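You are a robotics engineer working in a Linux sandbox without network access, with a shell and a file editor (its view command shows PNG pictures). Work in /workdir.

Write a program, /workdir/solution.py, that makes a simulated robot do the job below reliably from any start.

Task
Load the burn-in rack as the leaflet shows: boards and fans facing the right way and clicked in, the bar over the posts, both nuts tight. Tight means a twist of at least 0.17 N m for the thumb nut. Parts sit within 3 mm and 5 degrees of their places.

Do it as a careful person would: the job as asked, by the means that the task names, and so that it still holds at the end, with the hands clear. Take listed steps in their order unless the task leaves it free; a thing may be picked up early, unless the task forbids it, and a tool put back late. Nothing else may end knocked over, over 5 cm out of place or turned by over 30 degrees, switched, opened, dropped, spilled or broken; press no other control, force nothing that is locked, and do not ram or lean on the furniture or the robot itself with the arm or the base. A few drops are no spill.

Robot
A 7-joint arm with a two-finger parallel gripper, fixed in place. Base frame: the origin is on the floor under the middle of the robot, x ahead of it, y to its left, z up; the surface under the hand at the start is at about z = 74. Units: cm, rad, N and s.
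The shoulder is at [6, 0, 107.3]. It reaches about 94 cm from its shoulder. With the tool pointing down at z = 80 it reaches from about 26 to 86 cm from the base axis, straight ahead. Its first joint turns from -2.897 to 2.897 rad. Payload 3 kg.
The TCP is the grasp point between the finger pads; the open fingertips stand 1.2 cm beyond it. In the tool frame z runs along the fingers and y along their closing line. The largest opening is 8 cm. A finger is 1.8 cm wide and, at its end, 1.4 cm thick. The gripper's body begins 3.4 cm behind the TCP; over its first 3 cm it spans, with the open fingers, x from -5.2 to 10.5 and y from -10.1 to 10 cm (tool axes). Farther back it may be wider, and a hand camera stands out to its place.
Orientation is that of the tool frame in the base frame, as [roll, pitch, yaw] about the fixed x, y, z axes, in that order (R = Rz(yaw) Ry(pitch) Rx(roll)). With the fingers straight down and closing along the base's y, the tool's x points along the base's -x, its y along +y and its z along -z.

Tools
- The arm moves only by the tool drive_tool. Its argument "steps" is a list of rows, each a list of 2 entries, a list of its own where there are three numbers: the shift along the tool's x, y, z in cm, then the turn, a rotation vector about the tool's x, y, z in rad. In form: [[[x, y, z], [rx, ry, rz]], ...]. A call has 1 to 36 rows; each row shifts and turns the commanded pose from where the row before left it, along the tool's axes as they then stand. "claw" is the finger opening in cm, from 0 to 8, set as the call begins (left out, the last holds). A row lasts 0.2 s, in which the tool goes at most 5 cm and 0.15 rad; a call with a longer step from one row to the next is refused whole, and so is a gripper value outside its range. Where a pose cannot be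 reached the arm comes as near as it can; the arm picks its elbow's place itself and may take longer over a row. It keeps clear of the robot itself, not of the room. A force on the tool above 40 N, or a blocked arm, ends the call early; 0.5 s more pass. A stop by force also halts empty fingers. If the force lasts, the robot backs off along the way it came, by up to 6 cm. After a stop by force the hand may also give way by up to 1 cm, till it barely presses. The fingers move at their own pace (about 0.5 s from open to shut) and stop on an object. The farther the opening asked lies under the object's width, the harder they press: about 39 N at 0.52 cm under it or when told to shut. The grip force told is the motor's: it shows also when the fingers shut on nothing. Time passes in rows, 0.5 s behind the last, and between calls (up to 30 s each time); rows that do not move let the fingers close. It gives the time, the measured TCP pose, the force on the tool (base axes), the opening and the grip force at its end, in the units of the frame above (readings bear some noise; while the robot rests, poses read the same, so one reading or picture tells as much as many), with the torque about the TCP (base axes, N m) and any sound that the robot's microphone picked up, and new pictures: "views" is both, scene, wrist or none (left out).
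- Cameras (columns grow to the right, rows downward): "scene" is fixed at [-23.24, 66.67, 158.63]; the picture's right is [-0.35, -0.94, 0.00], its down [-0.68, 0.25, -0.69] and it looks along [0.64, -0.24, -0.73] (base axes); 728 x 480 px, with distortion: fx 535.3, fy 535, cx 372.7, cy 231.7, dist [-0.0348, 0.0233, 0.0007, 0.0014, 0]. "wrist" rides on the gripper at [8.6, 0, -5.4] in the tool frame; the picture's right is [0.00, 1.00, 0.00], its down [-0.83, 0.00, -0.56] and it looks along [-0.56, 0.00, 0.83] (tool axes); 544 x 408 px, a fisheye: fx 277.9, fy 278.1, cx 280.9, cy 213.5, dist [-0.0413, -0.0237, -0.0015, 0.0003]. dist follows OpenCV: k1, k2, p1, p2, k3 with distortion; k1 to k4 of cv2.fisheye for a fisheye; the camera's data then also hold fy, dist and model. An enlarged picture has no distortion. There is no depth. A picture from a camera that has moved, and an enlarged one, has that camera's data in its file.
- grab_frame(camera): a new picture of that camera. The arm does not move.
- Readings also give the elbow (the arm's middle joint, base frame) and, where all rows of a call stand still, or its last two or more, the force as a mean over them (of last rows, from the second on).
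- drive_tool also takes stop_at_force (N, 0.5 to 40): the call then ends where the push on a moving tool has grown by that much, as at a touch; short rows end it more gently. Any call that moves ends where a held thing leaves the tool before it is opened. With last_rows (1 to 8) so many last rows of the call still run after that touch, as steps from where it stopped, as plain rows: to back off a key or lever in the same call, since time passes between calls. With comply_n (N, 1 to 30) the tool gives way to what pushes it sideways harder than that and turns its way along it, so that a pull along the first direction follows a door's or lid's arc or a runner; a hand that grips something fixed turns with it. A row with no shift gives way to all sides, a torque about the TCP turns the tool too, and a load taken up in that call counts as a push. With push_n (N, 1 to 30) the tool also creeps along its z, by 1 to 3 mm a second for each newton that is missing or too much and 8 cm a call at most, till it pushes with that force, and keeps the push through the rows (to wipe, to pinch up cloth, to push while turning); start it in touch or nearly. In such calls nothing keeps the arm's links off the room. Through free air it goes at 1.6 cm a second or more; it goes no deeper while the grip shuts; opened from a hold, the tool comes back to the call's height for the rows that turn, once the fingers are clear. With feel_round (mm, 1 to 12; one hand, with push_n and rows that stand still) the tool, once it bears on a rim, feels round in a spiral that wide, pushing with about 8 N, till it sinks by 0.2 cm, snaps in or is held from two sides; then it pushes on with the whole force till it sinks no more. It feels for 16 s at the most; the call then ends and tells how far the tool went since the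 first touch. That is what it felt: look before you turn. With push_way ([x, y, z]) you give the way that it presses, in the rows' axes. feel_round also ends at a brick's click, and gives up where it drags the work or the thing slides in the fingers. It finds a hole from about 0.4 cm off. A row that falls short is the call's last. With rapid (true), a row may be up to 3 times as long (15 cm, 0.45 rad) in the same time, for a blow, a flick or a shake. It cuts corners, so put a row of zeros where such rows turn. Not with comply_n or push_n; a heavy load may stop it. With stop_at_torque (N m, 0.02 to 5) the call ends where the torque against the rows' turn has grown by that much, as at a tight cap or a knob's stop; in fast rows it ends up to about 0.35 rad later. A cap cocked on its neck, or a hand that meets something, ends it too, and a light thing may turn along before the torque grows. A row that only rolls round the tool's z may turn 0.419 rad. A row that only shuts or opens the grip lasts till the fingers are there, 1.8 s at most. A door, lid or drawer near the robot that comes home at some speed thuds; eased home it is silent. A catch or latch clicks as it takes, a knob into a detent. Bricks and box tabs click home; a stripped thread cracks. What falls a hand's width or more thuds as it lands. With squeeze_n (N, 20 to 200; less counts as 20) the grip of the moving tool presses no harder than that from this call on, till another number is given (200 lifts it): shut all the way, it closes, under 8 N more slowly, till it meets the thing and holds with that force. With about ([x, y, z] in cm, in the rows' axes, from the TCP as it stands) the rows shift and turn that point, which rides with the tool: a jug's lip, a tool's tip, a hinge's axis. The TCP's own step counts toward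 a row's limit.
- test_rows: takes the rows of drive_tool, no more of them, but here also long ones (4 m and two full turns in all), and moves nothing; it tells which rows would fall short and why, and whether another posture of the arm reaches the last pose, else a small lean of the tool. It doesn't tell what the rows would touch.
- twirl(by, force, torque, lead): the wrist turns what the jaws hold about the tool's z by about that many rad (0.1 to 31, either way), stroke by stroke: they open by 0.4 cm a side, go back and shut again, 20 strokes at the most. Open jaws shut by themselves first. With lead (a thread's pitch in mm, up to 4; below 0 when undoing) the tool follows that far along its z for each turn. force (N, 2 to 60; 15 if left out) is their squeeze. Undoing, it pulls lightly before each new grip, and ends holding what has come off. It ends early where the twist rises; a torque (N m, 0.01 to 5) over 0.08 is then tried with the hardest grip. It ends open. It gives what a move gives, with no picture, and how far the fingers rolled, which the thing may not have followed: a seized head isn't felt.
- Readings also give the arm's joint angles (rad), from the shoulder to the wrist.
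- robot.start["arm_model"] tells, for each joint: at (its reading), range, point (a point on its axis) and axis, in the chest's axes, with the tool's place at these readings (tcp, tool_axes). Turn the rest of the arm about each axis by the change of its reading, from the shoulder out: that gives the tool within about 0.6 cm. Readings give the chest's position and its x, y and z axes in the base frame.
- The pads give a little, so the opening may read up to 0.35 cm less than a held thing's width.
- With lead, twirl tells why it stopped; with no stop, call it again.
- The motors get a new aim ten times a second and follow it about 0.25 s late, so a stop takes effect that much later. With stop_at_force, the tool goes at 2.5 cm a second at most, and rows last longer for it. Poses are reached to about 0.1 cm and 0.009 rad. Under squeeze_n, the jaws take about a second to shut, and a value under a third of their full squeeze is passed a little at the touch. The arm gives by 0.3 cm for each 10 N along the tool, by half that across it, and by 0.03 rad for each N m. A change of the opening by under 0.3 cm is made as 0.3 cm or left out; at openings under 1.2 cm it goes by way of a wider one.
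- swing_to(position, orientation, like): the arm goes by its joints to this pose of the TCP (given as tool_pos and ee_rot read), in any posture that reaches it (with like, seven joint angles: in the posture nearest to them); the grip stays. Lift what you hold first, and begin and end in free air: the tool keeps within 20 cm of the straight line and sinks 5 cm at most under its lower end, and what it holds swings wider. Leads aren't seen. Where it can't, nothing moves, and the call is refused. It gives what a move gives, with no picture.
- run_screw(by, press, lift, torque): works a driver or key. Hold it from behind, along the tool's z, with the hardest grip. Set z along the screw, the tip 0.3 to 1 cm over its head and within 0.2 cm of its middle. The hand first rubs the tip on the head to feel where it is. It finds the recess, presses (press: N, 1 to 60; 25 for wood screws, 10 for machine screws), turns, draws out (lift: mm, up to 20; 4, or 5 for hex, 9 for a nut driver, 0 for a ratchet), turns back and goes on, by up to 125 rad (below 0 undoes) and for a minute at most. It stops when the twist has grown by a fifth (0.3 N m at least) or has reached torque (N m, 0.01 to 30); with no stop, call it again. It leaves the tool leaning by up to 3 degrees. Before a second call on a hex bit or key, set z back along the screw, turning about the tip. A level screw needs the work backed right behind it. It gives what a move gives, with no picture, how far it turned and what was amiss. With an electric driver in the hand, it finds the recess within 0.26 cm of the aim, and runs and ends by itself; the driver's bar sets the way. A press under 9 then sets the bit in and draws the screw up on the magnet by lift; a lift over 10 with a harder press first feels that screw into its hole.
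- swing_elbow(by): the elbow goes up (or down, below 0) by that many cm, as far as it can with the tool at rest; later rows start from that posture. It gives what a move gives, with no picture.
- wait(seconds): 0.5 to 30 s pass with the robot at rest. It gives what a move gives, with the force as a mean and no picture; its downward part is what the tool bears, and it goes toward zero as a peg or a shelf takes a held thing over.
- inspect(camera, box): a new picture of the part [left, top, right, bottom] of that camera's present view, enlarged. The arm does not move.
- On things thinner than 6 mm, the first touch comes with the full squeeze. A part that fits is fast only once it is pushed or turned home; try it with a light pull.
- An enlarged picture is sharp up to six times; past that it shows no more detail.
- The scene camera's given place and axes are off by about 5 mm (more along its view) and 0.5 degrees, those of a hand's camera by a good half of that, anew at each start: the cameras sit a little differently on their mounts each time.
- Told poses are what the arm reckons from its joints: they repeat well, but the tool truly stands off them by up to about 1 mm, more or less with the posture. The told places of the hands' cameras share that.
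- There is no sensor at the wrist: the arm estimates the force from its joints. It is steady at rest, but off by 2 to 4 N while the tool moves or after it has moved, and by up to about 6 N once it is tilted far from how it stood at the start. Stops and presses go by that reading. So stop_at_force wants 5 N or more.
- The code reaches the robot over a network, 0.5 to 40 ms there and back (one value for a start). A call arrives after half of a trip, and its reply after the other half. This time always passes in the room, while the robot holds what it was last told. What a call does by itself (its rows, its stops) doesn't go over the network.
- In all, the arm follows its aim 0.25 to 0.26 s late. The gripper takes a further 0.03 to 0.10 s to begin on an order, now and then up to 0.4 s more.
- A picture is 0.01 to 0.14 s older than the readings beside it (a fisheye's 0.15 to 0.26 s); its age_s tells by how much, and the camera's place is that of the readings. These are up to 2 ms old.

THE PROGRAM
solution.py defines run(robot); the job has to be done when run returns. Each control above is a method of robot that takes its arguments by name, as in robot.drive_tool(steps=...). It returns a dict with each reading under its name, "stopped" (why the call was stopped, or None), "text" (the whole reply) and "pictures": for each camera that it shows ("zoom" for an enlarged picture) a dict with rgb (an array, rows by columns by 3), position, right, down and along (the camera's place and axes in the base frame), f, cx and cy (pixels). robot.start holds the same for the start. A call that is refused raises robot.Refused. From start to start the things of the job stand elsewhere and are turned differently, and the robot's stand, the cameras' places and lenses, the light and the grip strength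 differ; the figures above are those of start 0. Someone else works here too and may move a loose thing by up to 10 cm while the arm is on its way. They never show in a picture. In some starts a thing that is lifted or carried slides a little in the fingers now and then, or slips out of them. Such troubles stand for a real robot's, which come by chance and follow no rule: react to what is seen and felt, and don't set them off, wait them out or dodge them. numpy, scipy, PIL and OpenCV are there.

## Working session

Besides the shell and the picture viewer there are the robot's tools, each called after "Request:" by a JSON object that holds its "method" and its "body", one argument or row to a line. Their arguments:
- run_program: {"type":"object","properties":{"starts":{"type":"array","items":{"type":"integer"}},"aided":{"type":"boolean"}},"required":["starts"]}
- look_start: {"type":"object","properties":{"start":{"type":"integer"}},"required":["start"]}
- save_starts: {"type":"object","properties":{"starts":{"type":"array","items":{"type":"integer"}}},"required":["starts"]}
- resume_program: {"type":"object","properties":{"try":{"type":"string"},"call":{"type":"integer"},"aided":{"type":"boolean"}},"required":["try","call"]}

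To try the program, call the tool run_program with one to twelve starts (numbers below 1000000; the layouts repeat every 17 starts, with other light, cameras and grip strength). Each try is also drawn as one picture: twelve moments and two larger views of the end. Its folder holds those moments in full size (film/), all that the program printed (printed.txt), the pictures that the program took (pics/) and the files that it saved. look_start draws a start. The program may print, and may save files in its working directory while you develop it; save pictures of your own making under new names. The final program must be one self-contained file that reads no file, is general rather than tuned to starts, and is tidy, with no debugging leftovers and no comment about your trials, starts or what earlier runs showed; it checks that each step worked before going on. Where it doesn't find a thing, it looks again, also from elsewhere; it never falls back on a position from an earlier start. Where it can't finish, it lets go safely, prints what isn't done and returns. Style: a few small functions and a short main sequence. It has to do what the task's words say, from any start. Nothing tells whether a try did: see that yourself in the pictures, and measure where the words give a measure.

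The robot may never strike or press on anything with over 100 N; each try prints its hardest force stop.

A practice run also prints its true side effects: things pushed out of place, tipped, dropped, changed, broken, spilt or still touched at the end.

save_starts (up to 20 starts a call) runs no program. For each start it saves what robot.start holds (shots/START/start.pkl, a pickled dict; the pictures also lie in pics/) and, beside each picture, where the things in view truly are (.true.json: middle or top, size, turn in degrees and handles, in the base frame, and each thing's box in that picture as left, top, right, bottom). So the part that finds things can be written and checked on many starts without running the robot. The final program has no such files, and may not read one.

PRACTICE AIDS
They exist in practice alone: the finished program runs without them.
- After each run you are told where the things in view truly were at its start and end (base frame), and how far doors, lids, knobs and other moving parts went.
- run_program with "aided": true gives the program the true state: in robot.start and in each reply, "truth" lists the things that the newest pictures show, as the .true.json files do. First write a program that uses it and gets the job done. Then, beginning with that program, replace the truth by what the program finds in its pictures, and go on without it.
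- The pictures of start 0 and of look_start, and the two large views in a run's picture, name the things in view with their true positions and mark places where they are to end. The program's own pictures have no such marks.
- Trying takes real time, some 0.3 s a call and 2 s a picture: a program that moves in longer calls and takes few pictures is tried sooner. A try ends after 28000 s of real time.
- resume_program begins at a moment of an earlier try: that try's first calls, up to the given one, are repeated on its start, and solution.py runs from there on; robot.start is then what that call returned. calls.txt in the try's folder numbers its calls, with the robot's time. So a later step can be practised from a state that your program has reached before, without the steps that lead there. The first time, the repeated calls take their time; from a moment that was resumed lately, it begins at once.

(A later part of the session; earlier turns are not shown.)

```bash
cd /workdir && ls runs | tail -15; d=$(ls -d runs/*040*155* runs/040*/*155* 2>/dev/null | head -1); echo $d; ls $d; cat $d/printed.txt | head -60; ls $d/pics | grep png | tr '\n' ' '; cat mont.py
```

```text
037_start145
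038_start132
039_start97
040_start147
040_start148
040_start149
040_start150
040_start151
040_start152
040_start153
040_start154
040_start155
040_start156
040_start161
040_start162
runs/040_start155
calls.txt
film
film.png
pics
printed.txt
solution.py
Setback with a guide: the fingers did not get round the guide.
Setback with a guide: the fingers did not get round the guide.
Setback with a guide: the fingers did not get round the guide.
Setback with a guide: the fingers did not get round the guide.
Setback with a guide: the guide does not lie in the fingers as it should.
Setback with a fan: the fingers did not get round the fan.
Setback with a fan: the fingers did not get round the fan.
Setback with a fan: the fingers did not get round the fan.
Setback with a fan: the fingers did not get round the fan.
Setback with a fan: the fingers did not get round the fan.
Setback with a fan: the fingers did not get round the fan.
Setback with a fan: the fingers did not get round the fan.
Setback with a fan: the fingers did not get round the fan.
Setback with a fan: the fan is no longer where it was.
Setback with a fan: the fan is no longer where it was.
Setback with a fan: a fan was not found.
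Setback with a fan: the fan is no longer where it was.
Setback with a fan: the fan is no longer where it was.
Setback with a fan: the fan is no longer where it was.
Setback with a fan: the fan is no longer where it was.
Setback with a fan: the hand finds no way to take a fan.
Not done: fan, sleeve, sleeve, bar, nut, nut (the fan does not come to sit in its place).
000_scene.png 000_wrist.png 001_scene.png 006_zoom.png 008_zoom.png 012_zoom.png 014_zoom.png 019_zoom.png 021_zoom.png 028_zoom.png 030_zoom.png 035_zoom.png 040_zoom.png 044_zoom.png 048_zoom.png 053_zoom.png 057_zoom.png 061_zoom.png 065_zoom.png 069_zoom.png 074_zoom.png 079_zoom.png 086_zoom.png 1002_zoom.png 1005_zoom.png 1010_zoom.png 1022_zoom.png 1027_zoom.png 1031_zoom.png 1034_zoom.png 1038_zoom.png 103_zoom.png 1051_zoom.png 1054_zoom.png 1057_zoom.png 1061_zoom.png 1064_zoom.png 1067_zoom.png 1070_zoom.png 1073_zoom.png 1076_zoom.png 1081_zoom.png 1085_zoom.png 1089_zoom.png 1093_zoom.png 1098_zoom.png 109_zoom.png 1104_zoom.png 1115_zoom.png 1118_zoom.png 1121_zoom.png 1124_zoom.png 1128_zoom.png 1144_zoom.png 1147_zoom.png 1150_zoom.png 1153_zoom.png 1159_zoom.png 1174_zoom.png 1178_zoom.png 117_zoom.png 1182_zoom.png 1185_zoom.png 1189_zoom.png 1203_zoom.png 1206_zoom.png 1209_zoom.png 1215_zoom.png 1219_zoom.png 1223_zoom.png 1226_zoom.png 1232_zoom.png 1236_zoom.png 1239_zoom.png 1242_zoom.png 1246_zoom.png 1251_zoom.png 1255_zoom.png 1260_zoom.png 1264_zoom.png 1267_zoom.png 1270_zoom.png 1274_zoom.png 1278_zoom.png 127_zoom.png 1281_zoom.png 1284_zoom.png 1287_zoom.png 1291_zoom.png 1294_zoom.png 1297_zoom.png 1300_zoom.png 1304_zoom.png 1308_zoom.png 1312_zoom.png 1316_zoom.png 1320_zoom.png 1323_zoom.png 1326_zoom.png 1329_zoom.png 132_zoom.png 1332_zoom.png 1335_zoom.png 1338_zoom.png 1341_zoom.png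 1345_zoom.png 1350_zoom.png 1355_zoom.png 1359_zoom.png 1363_zoom.png 1366_zoom.png 1369_zoom.png 136_zoom.png 1375_zoom.png 1379_zoom.png 1383_zoom.png 1388_zoom.png 1392_zoom.png 1397_zoom.png 139_zoom.png 1402_zoom.png 1407_zoom.png 1411_zoom.png 1415_zoom.png 1419_zoom.png 1423_zoom.png 1427_zoom.png 1433_zoom.png 1437_zoom.png 1441_zoom.png 1445_zoom.png 1449_zoom.png 144_zoom.png 1455_zoom.png 1459_zoom.png 1463_zoom.png 1467_zoom.png 1471_zoom.png 1478_zoom.png 1482_zoom.png 1486_zoom.png 1490_zoom.png 1494_zoom.png 1500_zoom.png 1504_zoom.png 1508_zoom.png 1513_zoom.png 1518_zoom.png 1523_zoom.png 1527_zoom.png 1531_zoom.png 1534_zoom.png 1538_zoom.png 1542_zoom.png 1547_zoom.png 1551_zoom.png 1554_zoom.png 1558_zoom.png 1563_zoom.png 1567_zoom.png 1571_zoom.png 1575_zoom.png 1579_zoom.png 1583_zoom.png 1587_zoom.png 161_zoom.png 165_zoom.png 169_zoom.png 187_zoom.png 190_zoom.png 195_zoom.png 211_zoom.png 214_zoom.png 219_zoom.png 231_zoom.png 235_zoom.png 239_zoom.png 243_zoom.png 246_zoom.png 250_zoom.png 262_zoom.png 266_zoom.png 274_zoom.png 278_zoom.png 283_zoom.png 295_zoom.png 302_zoom.png 310_zoom.png 318_zoom.png 323_zoom.png 328_zoom.png 332_zoom.png 335_zoom.png 338_zoom.png 341_zoom.png 347_zoom.png 360_zoom.png 368_zoom.png 374_zoom.png 382_zoom.png 387_zoom.png 391_zoom.png 394_zoom.png 398_zoom.png 414_zoom.png 419_zoom.png 421_zoom.png 425_zoom.png 427_zoom.png 435_zoom.png 441_zoom.png 445_zoom.png 449_zoom.png 453_zoom.png 469_zoom.png 473_zoom.png 475_zoom.png 483_zoom.png 485_zoom.png 493_zoom.png 499_zoom.png 503_zoom.png 506_zoom.png 511_zoom.png 524_zoom.png 528_zoom.png 530_zoom.png 537_zoom.png 539_zoom.png 548_zoom.png 553_zoom.png 557_zoom.png 560_zoom.png 564_zoom.png 577_zoom.png 581_zoom.png 583_zoom.png 590_zoom.png 592_zoom.png 601_zoom.png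 607_zoom.png 610_zoom.png 614_zoom.png 618_zoom.png 634_zoom.png 638_zoom.png 640_zoom.png 647_zoom.png 649_zoom.png 658_zoom.png 664_zoom.png 668_zoom.png 672_zoom.png 678_zoom.png 695_zoom.png 699_zoom.png 701_zoom.png 708_zoom.png 710_zoom.png 718_zoom.png 724_zoom.png 727_zoom.png 732_zoom.png 736_zoom.png 740_zoom.png 744_zoom.png 748_zoom.png 754_zoom.png 759_zoom.png 763_zoom.png 767_zoom.png 770_zoom.png 777_zoom.png 787_zoom.png 792_zoom.png 799_zoom.png 802_zoom.png 807_zoom.png 818_zoom.png 823_zoom.png 831_zoom.png 835_zoom.png 840_zoom.png 856_zoom.png 860_zoom.png 862_zoom.png 869_zoom.png 871_zoom.png 879_zoom.png 886_zoom.png 889_zoom.png 892_zoom.png 896_zoom.png 900_zoom.png 903_zoom.png 906_zoom.png 910_zoom.png 916_zoom.png 919_zoom.png 922_zoom.png 925_zoom.png 928_zoom.png 931_zoom.png 935_zoom.png 939_zoom.png 943_zoom.png 946_zoom.png 950_zoom.png 954_zoom.png 969_zoom.png 972_zoom.png 975_zoom.png 978_zoom.png 983_zoom.png 996_zoom.png 999_zoom.png import sys,cv2,numpy as np
def mont(files,out,cols=2,w=None):
    ims=[cv2.imread(f) for f in files]
    if w: ims=[cv2.resize(i,(w,int(i.shape[0]*w/i.shape[1])),interpolation=cv2.INTER_AREA) for i in ims]
    H=max(i.shape[0] for i in ims);W=max(i.shape[1] for i in ims)
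    rows=(len(ims)+cols-1)//cols
    M=np.zeros((rows*H,cols*W,3),np.uint8)
    for k,i in enumerate(ims):
        M[k//cols*H:k//cols*H+i.shape[0],k%cols*W:k%cols*W+i.shape[1]]=i
        cv2.putText(M,files[k].split('/')[-1],(k%cols*W+3,k//cols*H+12),0,0.4,(255,0,255),1)
    cv2.imwrite(out,M)
if __name__=='__main__':
    mont(sys.argv[4:],sys.argv[1],int(sys.argv[2]),int(sys.argv[3]))
```

```bash
cd /workdir && p=runs/040_start155/pics; python mont.py v/m155b.png 4 480 $p/000_scene.png $p/{035,040,044,048,053,057,061,065,069,074,079,086,103,109,117,127,132,136,139}_zoom.png; sed -n 30,145p runs/040_start155/calls.txt | cut -c1-170
```

```text
30 61.9 s drive_tool
31 62.7 s swing_elbow
32 63.4 s drive_tool
33 63.4 s inspect
34 67.8 s drive_tool
35 68.5 s drive_tool
36 68.5 s inspect
37 75.4 s drive_tool
38 76.1 s drive_tool
39 76.1 s inspect
40 80.7 s drive_tool
41 81.5 s swing_elbow
42 82.2 s drive_tool
43 82.2 s inspect
44 89.2 s drive_tool
45 89.9 s drive_tool
46 89.9 s inspect
47 125.0 s drive_tool
48 125.7 s drive_tool
49 125.7 s inspect
50 132.7 s drive_tool
51 133.4 s drive_tool
52 133.4 s inspect
53 140.5 s drive_tool
54 141.2 s drive_tool
55 141.2 s inspect
56 146.8 s drive_tool
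57 147.6 s swing_elbow
58 148.3 s drive_tool
59 148.3 s inspect
60 155.3 s drive_tool
61 156.2 s swing_elbow
62 156.8 s drive_tool
63 156.8 s inspect
64 162.6 s drive_tool
65 170.3 s drive_tool
66 173.2 s drive_tool
67 174.0 s swing_elbow
68 174.7 s drive_tool
69 174.7 s inspect
70 176.0 s drive_tool
71 177.1 s drive_tool
72 178.2 s drive_tool
73 179.3 s drive_tool
74 180.4 s drive_tool
75 184.7 s drive_tool
76 185.8 s drive_tool
77 186.9 s drive_tool
78 188.0 s drive_tool
79 189.1 s drive_tool
80 190.2 s drive_tool
81 191.7 s drive_tool
82 194.0 s drive_tool
83 194.7 s drive_tool
84 194.7 s inspect
85 204.7 s drive_tool
86 212.4 s drive_tool
87 214.1 s drive_tool
88 214.8 s drive_tool
89 214.8 s inspect
90 216.8 s drive_tool
91 217.9 s drive_tool
92 219.1 s drive_tool
93 220.2 s drive_tool
94 221.2 s drive_tool
95 221.9 s drive_tool
96 221.9 s inspect
97 223.4 s drive_tool
98 224.6 s drive_tool
99 225.7 s drive_tool
100 226.8 s drive_tool
101 227.9 s drive_tool
102 230.4 s drive_tool
103 231.1 s drive_tool
104 231.8 s drive_tool
105 231.8 s inspect
106 234.1 s drive_tool
107 236.4 s drive_tool
108 239.1 s drive_tool
109 239.8 s drive_tool
110 239.8 s inspect
111 247.7 s drive_tool
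112 248.4 s drive_tool
113 248.4 s inspect
114 255.4 s drive_tool
115 256.1 s drive_tool
116 256.1 s inspect
117 259.7 s drive_tool
118 266.8 s drive_tool
119 267.6 s drive_tool
120 267.6 s inspect
121 268.8 s drive_tool
122 269.9 s drive_tool
123 270.9 s drive_tool
124 272.1 s drive_tool
125 273.1 s drive_tool
126 276.6 s drive_tool
127 277.7 s drive_tool
128 278.8 s drive_tool
129 279.9 s drive_tool
130 281.0 s drive_tool
131 282.1 s drive_tool
132 283.4 s drive_tool
133 285.7 s drive_tool
134 288.8 s drive_tool
135 289.5 s drive_tool
136 289.5 s inspect
137 296.5 s drive_tool
138 297.2 s drive_tool
139 297.2 s inspect
140 300.8 s drive_tool
141 308.1 s drive_tool
142 308.8 s drive_tool
143 308.8 s inspect
144 310.1 s drive_tool
145 311.2 s drive_tool
```

View /workdir/v/m155b.png

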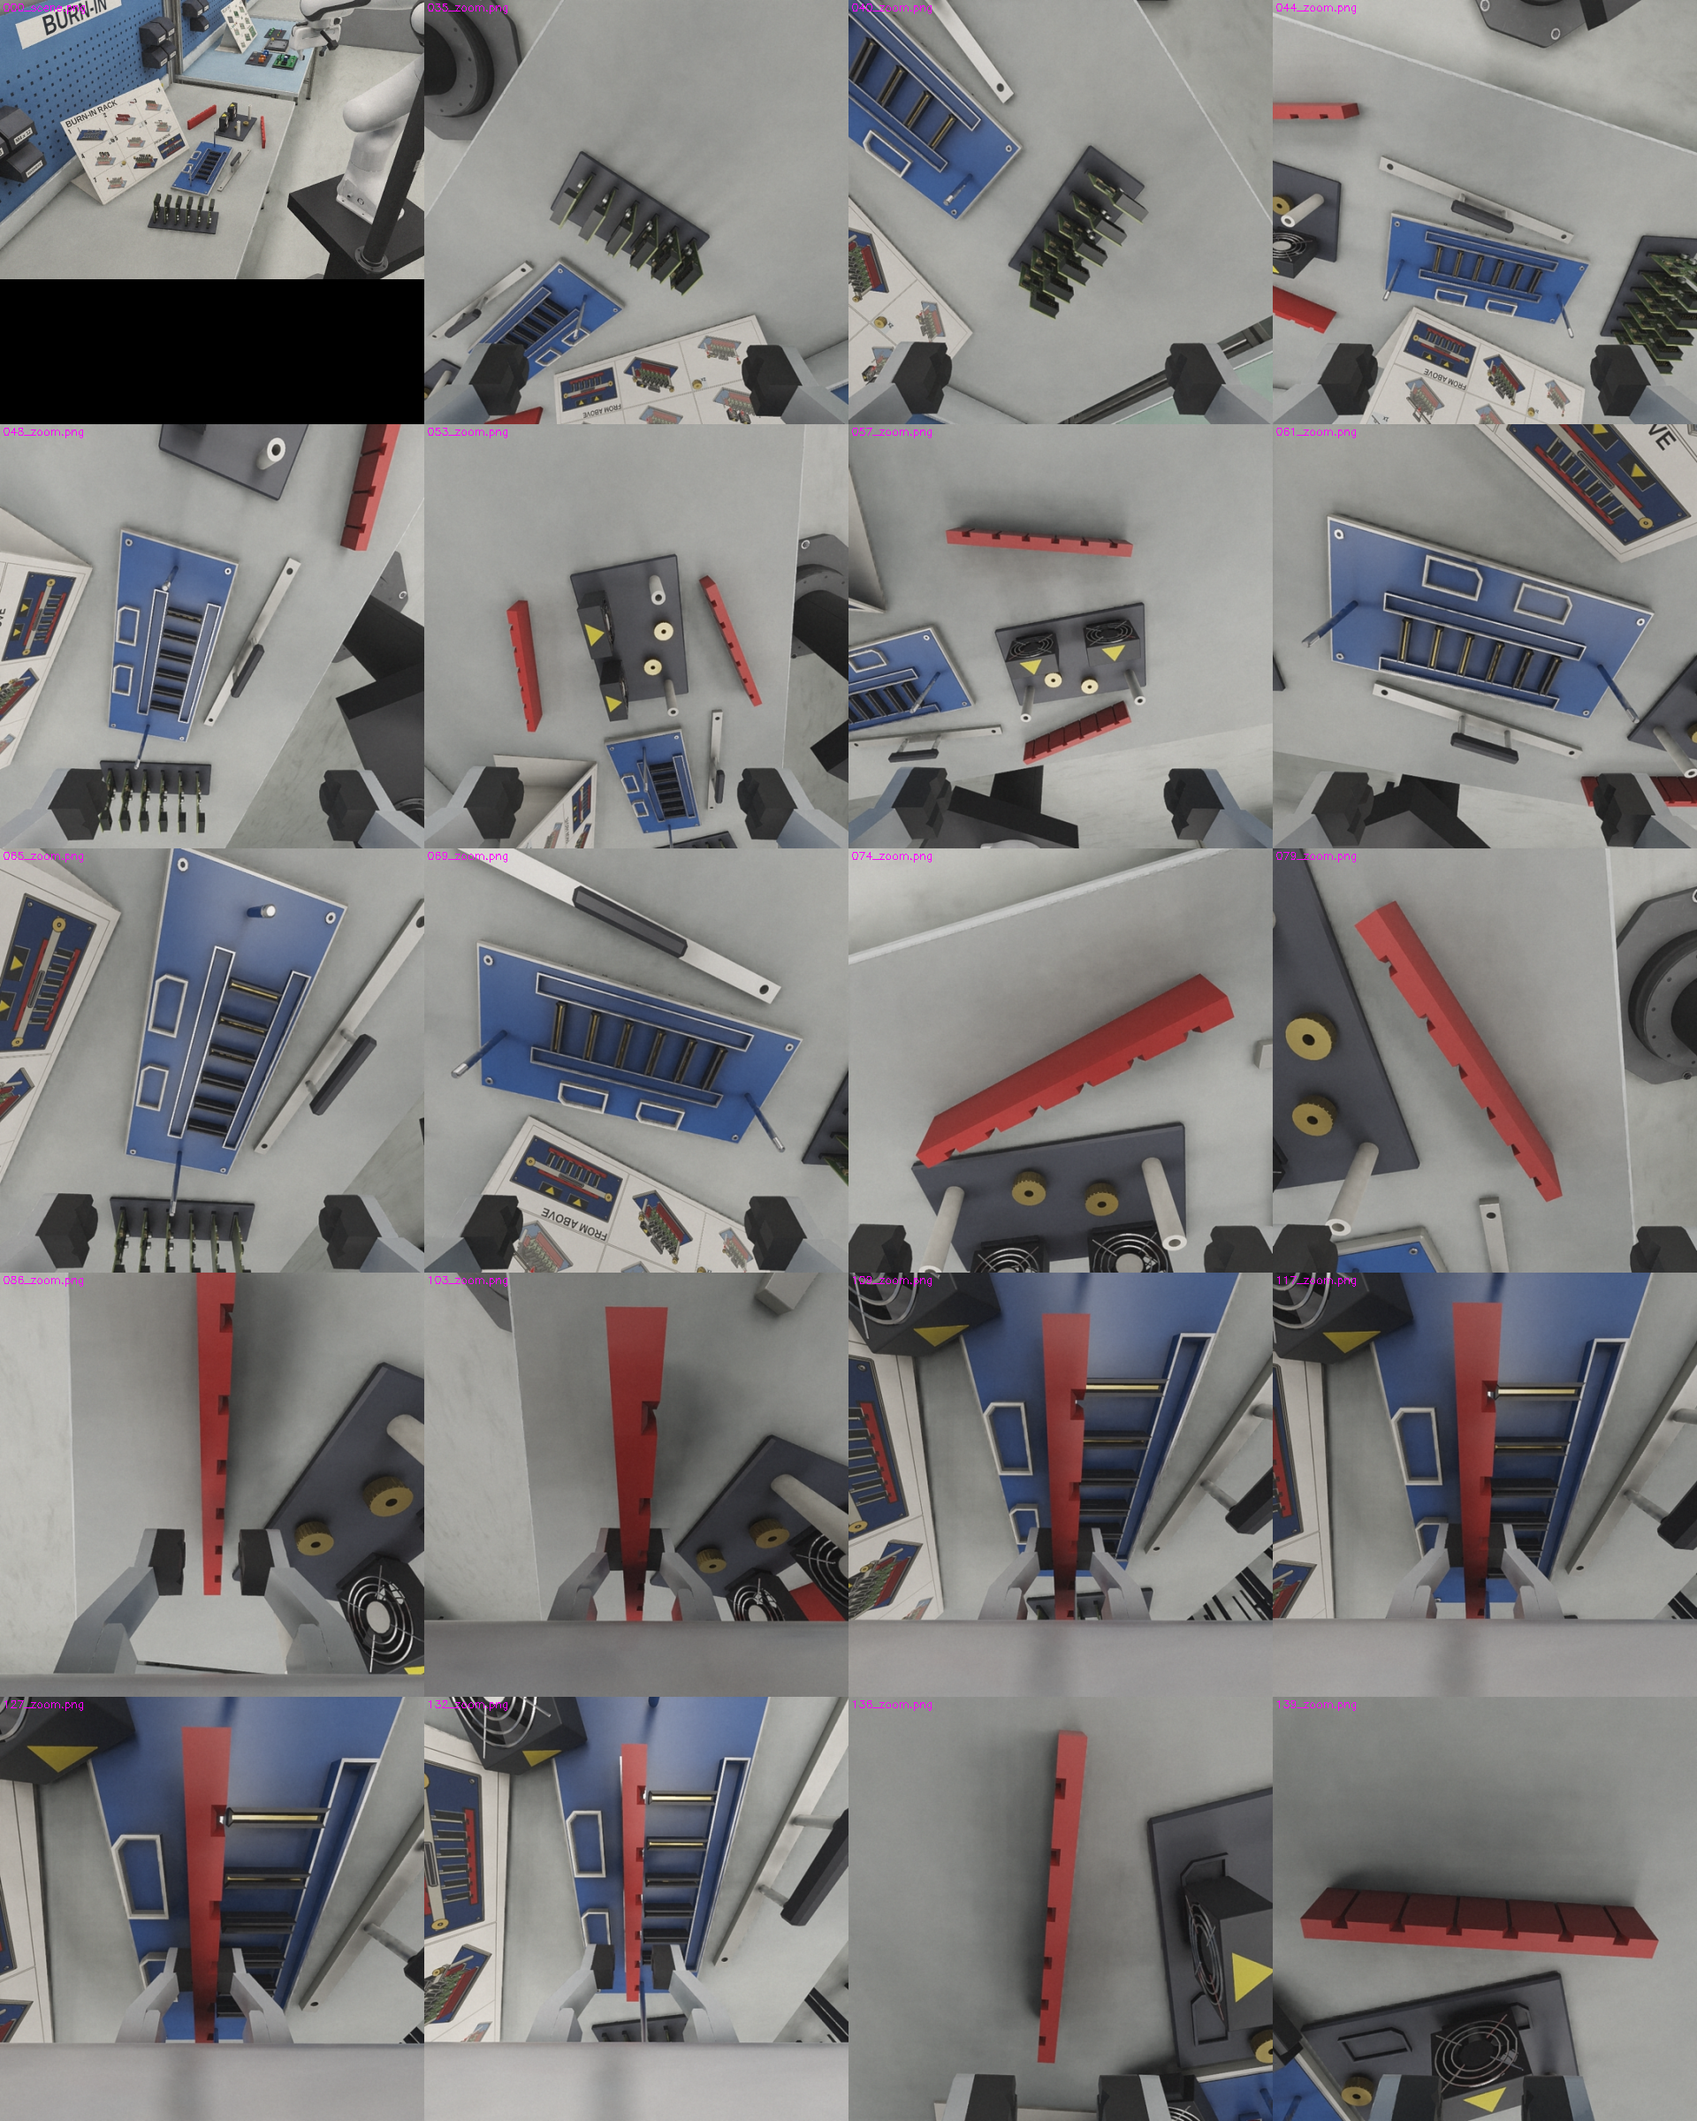

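```bash
cd /workdir && ls runs/040_start155/film; python - <<'E'
import json,glob
for n in ['086','103','109','117','136']:
    d=json.load(open(f'runs/040_start155/pics/{n}_zoom.json'))
    print(n,{k:d[k] for k in d if k in('position','along','right','age_s','time_s')})
E
head -3 runs/040_start155/calls.txt; ls src; grep -n "^def \|^class \|    def " solution.py | sed -n 1,200p
```

```text
00_0s.png
01_62s.png
02_148s.png
03_312s.png
04_536s.png
05_836s.png
06_1146s.png
07_1440s.png
08_1788s.png
09_2505s.png
10_3118s.png
11_3830s.png
086 {'position': [43.42, 14.57, 87.6], 'right': [0.4945, 0.8692, 0.0018], 'along': [0.4917, -0.2782, -0.8251], 'age_s': 0.166}
103 {'position': [43.34, 14.52, 84.54], 'right': [0.4947, 0.8691, 0.0021], 'along': [0.4914, -0.2778, -0.8255], 'age_s': 0.175}
109 {'position': [48.45, 36.62, 86.6], 'right': [-0.7101, -0.7041, -0.0082], 'along': [-0.389, 0.4019, -0.8289], 'age_s': 0.184}
117 {'position': [48.2, 37.15, 86.24], 'right': [-0.713, -0.7012, -0.0016], 'along': [-0.3231, 0.3306, -0.8867], 'age_s': 0.165}
136 {'position': [78.5, 18.92, 96.36], 'right': [-0.8645, -0.5025, -0.0045], 'along': [-0.2759, 0.4822, -0.8315], 'age_s': 0.194}
1 0.1 s grab_frame
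2 7.0 s drive_tool
3 7.8 s swing_elbow
a_geom.py
b_shapes.py
c_vision.py
d_arm.py
e_world.py
f_cell.py
g_grasp.py
h_job.py
20:def pose(p=(0, 0, 0), turn=(0, 0, 0)):
27:def shift(x=0.0, y=0.0, z=0.0):
31:def rot(axis, degrees):
35:def inv(T):
42:def apply(T, points):
46:def rotvec(T):
50:def norm(v):
54:def heading(v):
58:def tilt(T):
64:def prism(outline, z0, z1):
68:def box(x0, x1, y0, y1, z0, z1):
72:def rod(x, y, radius, z0, z1, sides=20):
77:def bevelled(x, y, z0, z1, bevel):
83:class Shape:
86:    def __init__(self, solids, spacing=0.3):
114:    def cast(self, origin, rays):
126:    def skin(self):
138:    def distance(self, points):
144:class Thing:
145:    def __init__(self, kind, shape, T):
149:    def T(self):
153:    def T(self, T):
157:    def at(self, T):
160:    def gap(self, other):
186:def keyed(a, b, cut):
190:def fan_pocket(at, z0, z1, material):
195:def holder_solids():
202:def rack_solids():
221:def guide_solids():
231:def board_solids():
239:def fan_solids():
248:def bar_solids():
255:def leaflet_solids():
269:def magazine_solids(loaded):
295:def hand_shape(opening):
309:def blind_shape(opening):
316:def tone(rgb):
326:def misfit(rgb):
335:class View:
338:    def __init__(self, rgb, f, centre, T, blind=()):
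343:    def light(self):
347:    def misfit(self):
351:    def small(self):
354:    def scaled(self, corner, k, size):
359:    def crop(self, point, radius, count):
365:    def grid(self):
368:    def project(self, points):
372:    def rays(self, pixels):
377:    def on_level(self, pixels, z):
381:    def shows(self, pixels, margin=3):
384:    def sample(self, pixels):
388:    def trace(self, pixels, things):
405:class Outline:
408:    def __init__(self, view, thing, others, reach, most=700):
447:    def jacobian(self, thing, frame):
455:    def peaks(self, width):
468:def moved(T, frame, step):
472:def search_step(outlines, jacobians, spread, rng):
490:def fit(thing, views, others, spread, axes=None, pivot=None, search=True):
523:def highlights(view, bare):
532:class Evidence:
535:    def __init__(self, view, known):
543:    def at(self, points, material):
550:    def of(self, thing):
561:    def support(self, points, normals, materials):
569:    def best_place(self, thing):
590:def likeness(thing, views, known):
606:class Trouble(Exception):
610:def line(A, B, stride):
617:def along(poses, stride):
621:def camera_pose(picture):
627:def balanced(rgb, gain):
631:def white_balance(rgb):
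639:class Arm:
640:    def __init__(self, robot):
649:    def note(self, reply):
656:    def polar(self, T):
665:    def from_polar(self, values):
670:    def arc(self, A, B, stride, least=1):
678:    def kinematics(self, joints):
688:    def reaches(self, poses, reserve=0.15):
702:    def follow(self, poses, rest=2, **options):
715:    def go(self, poses):
722:    def unwind(self):
728:    def come_to_rest(self):
735:    def settle(self, T, within=0.025):
742:    def grip(self, opening, **options):
745:    def push(self, force, **options):
749:    def look(self, point, radius):
768:    def look_from_outside(self):
795:def stood(thing, known):
805:def levelled(thing):
811:def attitudes(kind, rest):
818:def patches(kind, views, point, radius, known):
837:def best_views(views, point, count):
839:    def merit(view):
846:def resting(kind, views, place, known):
862:def scatter(shape, evidences, place):
866:    def merit(turns, middles):
889:def tumbled(kind, views, place, known):
900:def upheld(thing, known):
910:def settled(thing, known):
917:def coincide(thing, other):
921:def rate(thing, views, known, level=False):
931:def search(kind, views, places, known, least=SURE, enough=0.62, hunches=()):
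942:def look_alikes(thing):
951:def search_leaflet(views, rack):
973:def in_sight(eye, thing, others):
988:def raised(T, height):
992:class Relief:
996:    def __init__(self, things, middle):
1008:    def index(self, points):
1012:    def widened(self, margin):
1017:def underside(bodies):
1024:class Cell:
1027:    def __init__(self, robot):
1033:    def besides(self, *things):
1036:    def clearance(self, T, opening, obstacles, wrist=None, load=None):
1043:    def passable(self, poses, margin, reserve=0.03):
1048:    def leeway(self, T):
1052:    def route(self, goal):
1069:    def travel(self, goal):
1075:    def overhang(self, points):
1080:    def low_way(self, goal):
1110:    def carry(self, place):
1119:    def mind_posture(self):
1125:    def vantages(self, point, distance):
1134:    def tour(self, thing, distance, count):
1157:    def watch(self, thing, distance, radius, count=2):
1161:    def calibrate(self, views):
1174:        def errors(x):
1184:    def find_rack(self):
1196:    def find_fixtures(self):
1210:    def missing(self):
1213:    def find(self, kind, views):
1225:    def take_stock(self, views, doubted):
1243:    def survey(self, near=None):
1299:def fits(part, T, back, width):
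1307:def grasps(kind):
1322:def gape(width, skew=0):
1328:def skewed(part, grasp, share=1.0):
1334:def can_follow(part, grasp, others):
1341:def holds(cell, part, others, rise=3.0, most_pitch=90, skews=(0,)):
1364:def pickups(cell, part, others):
1369:def free_spots(cell, part, count, apart):
1383:def stopovers(cell, part, count):
1396:def set_aside(cell):
1410:def peril(cell, part):
1416:def plan(cell, part, seat, rise, most_pitch):
1425:    def cost(name):
1444:def touches(cell, part):
1456:def drags(cell, part):
1472:def plan_drag(cell, part):
1486:def size_up(cell, part):
1508:def fetch(cell, kind, seat):
1529:def drag(cell, part):
1547:def make_room(cell, part):
1560:def take(cell, part, grasp):
1584:def lift(cell):
1595:def holding(cell):
1599:def study_load(cell):
1621:def let_go(cell):
1631:def lower(cell, depth, force=7, stride=0.15):
1637:def set_down(cell, place):
1645:def aim(cell, seat, height):
1660:def insert(cell, seat, entry):
1679:def press(cell):
1683:def click_in(cell):
1692:def roll(arm, angle):
1701:def tighten(cell):
1706:    def centre():
1726:def in_place(cell, part, seat, views):
1737:def sits(cell, part, seat):
1756:def has_entered(step, part, place):
1762:def move_on(cell, step):
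1795:def put_away(cell):
1808:def free_hand(cell):
1820:def recover(cell, step):
1830:def install(cell, step):
1843:def inspect_work(cell):
1851:def run(robot):
```

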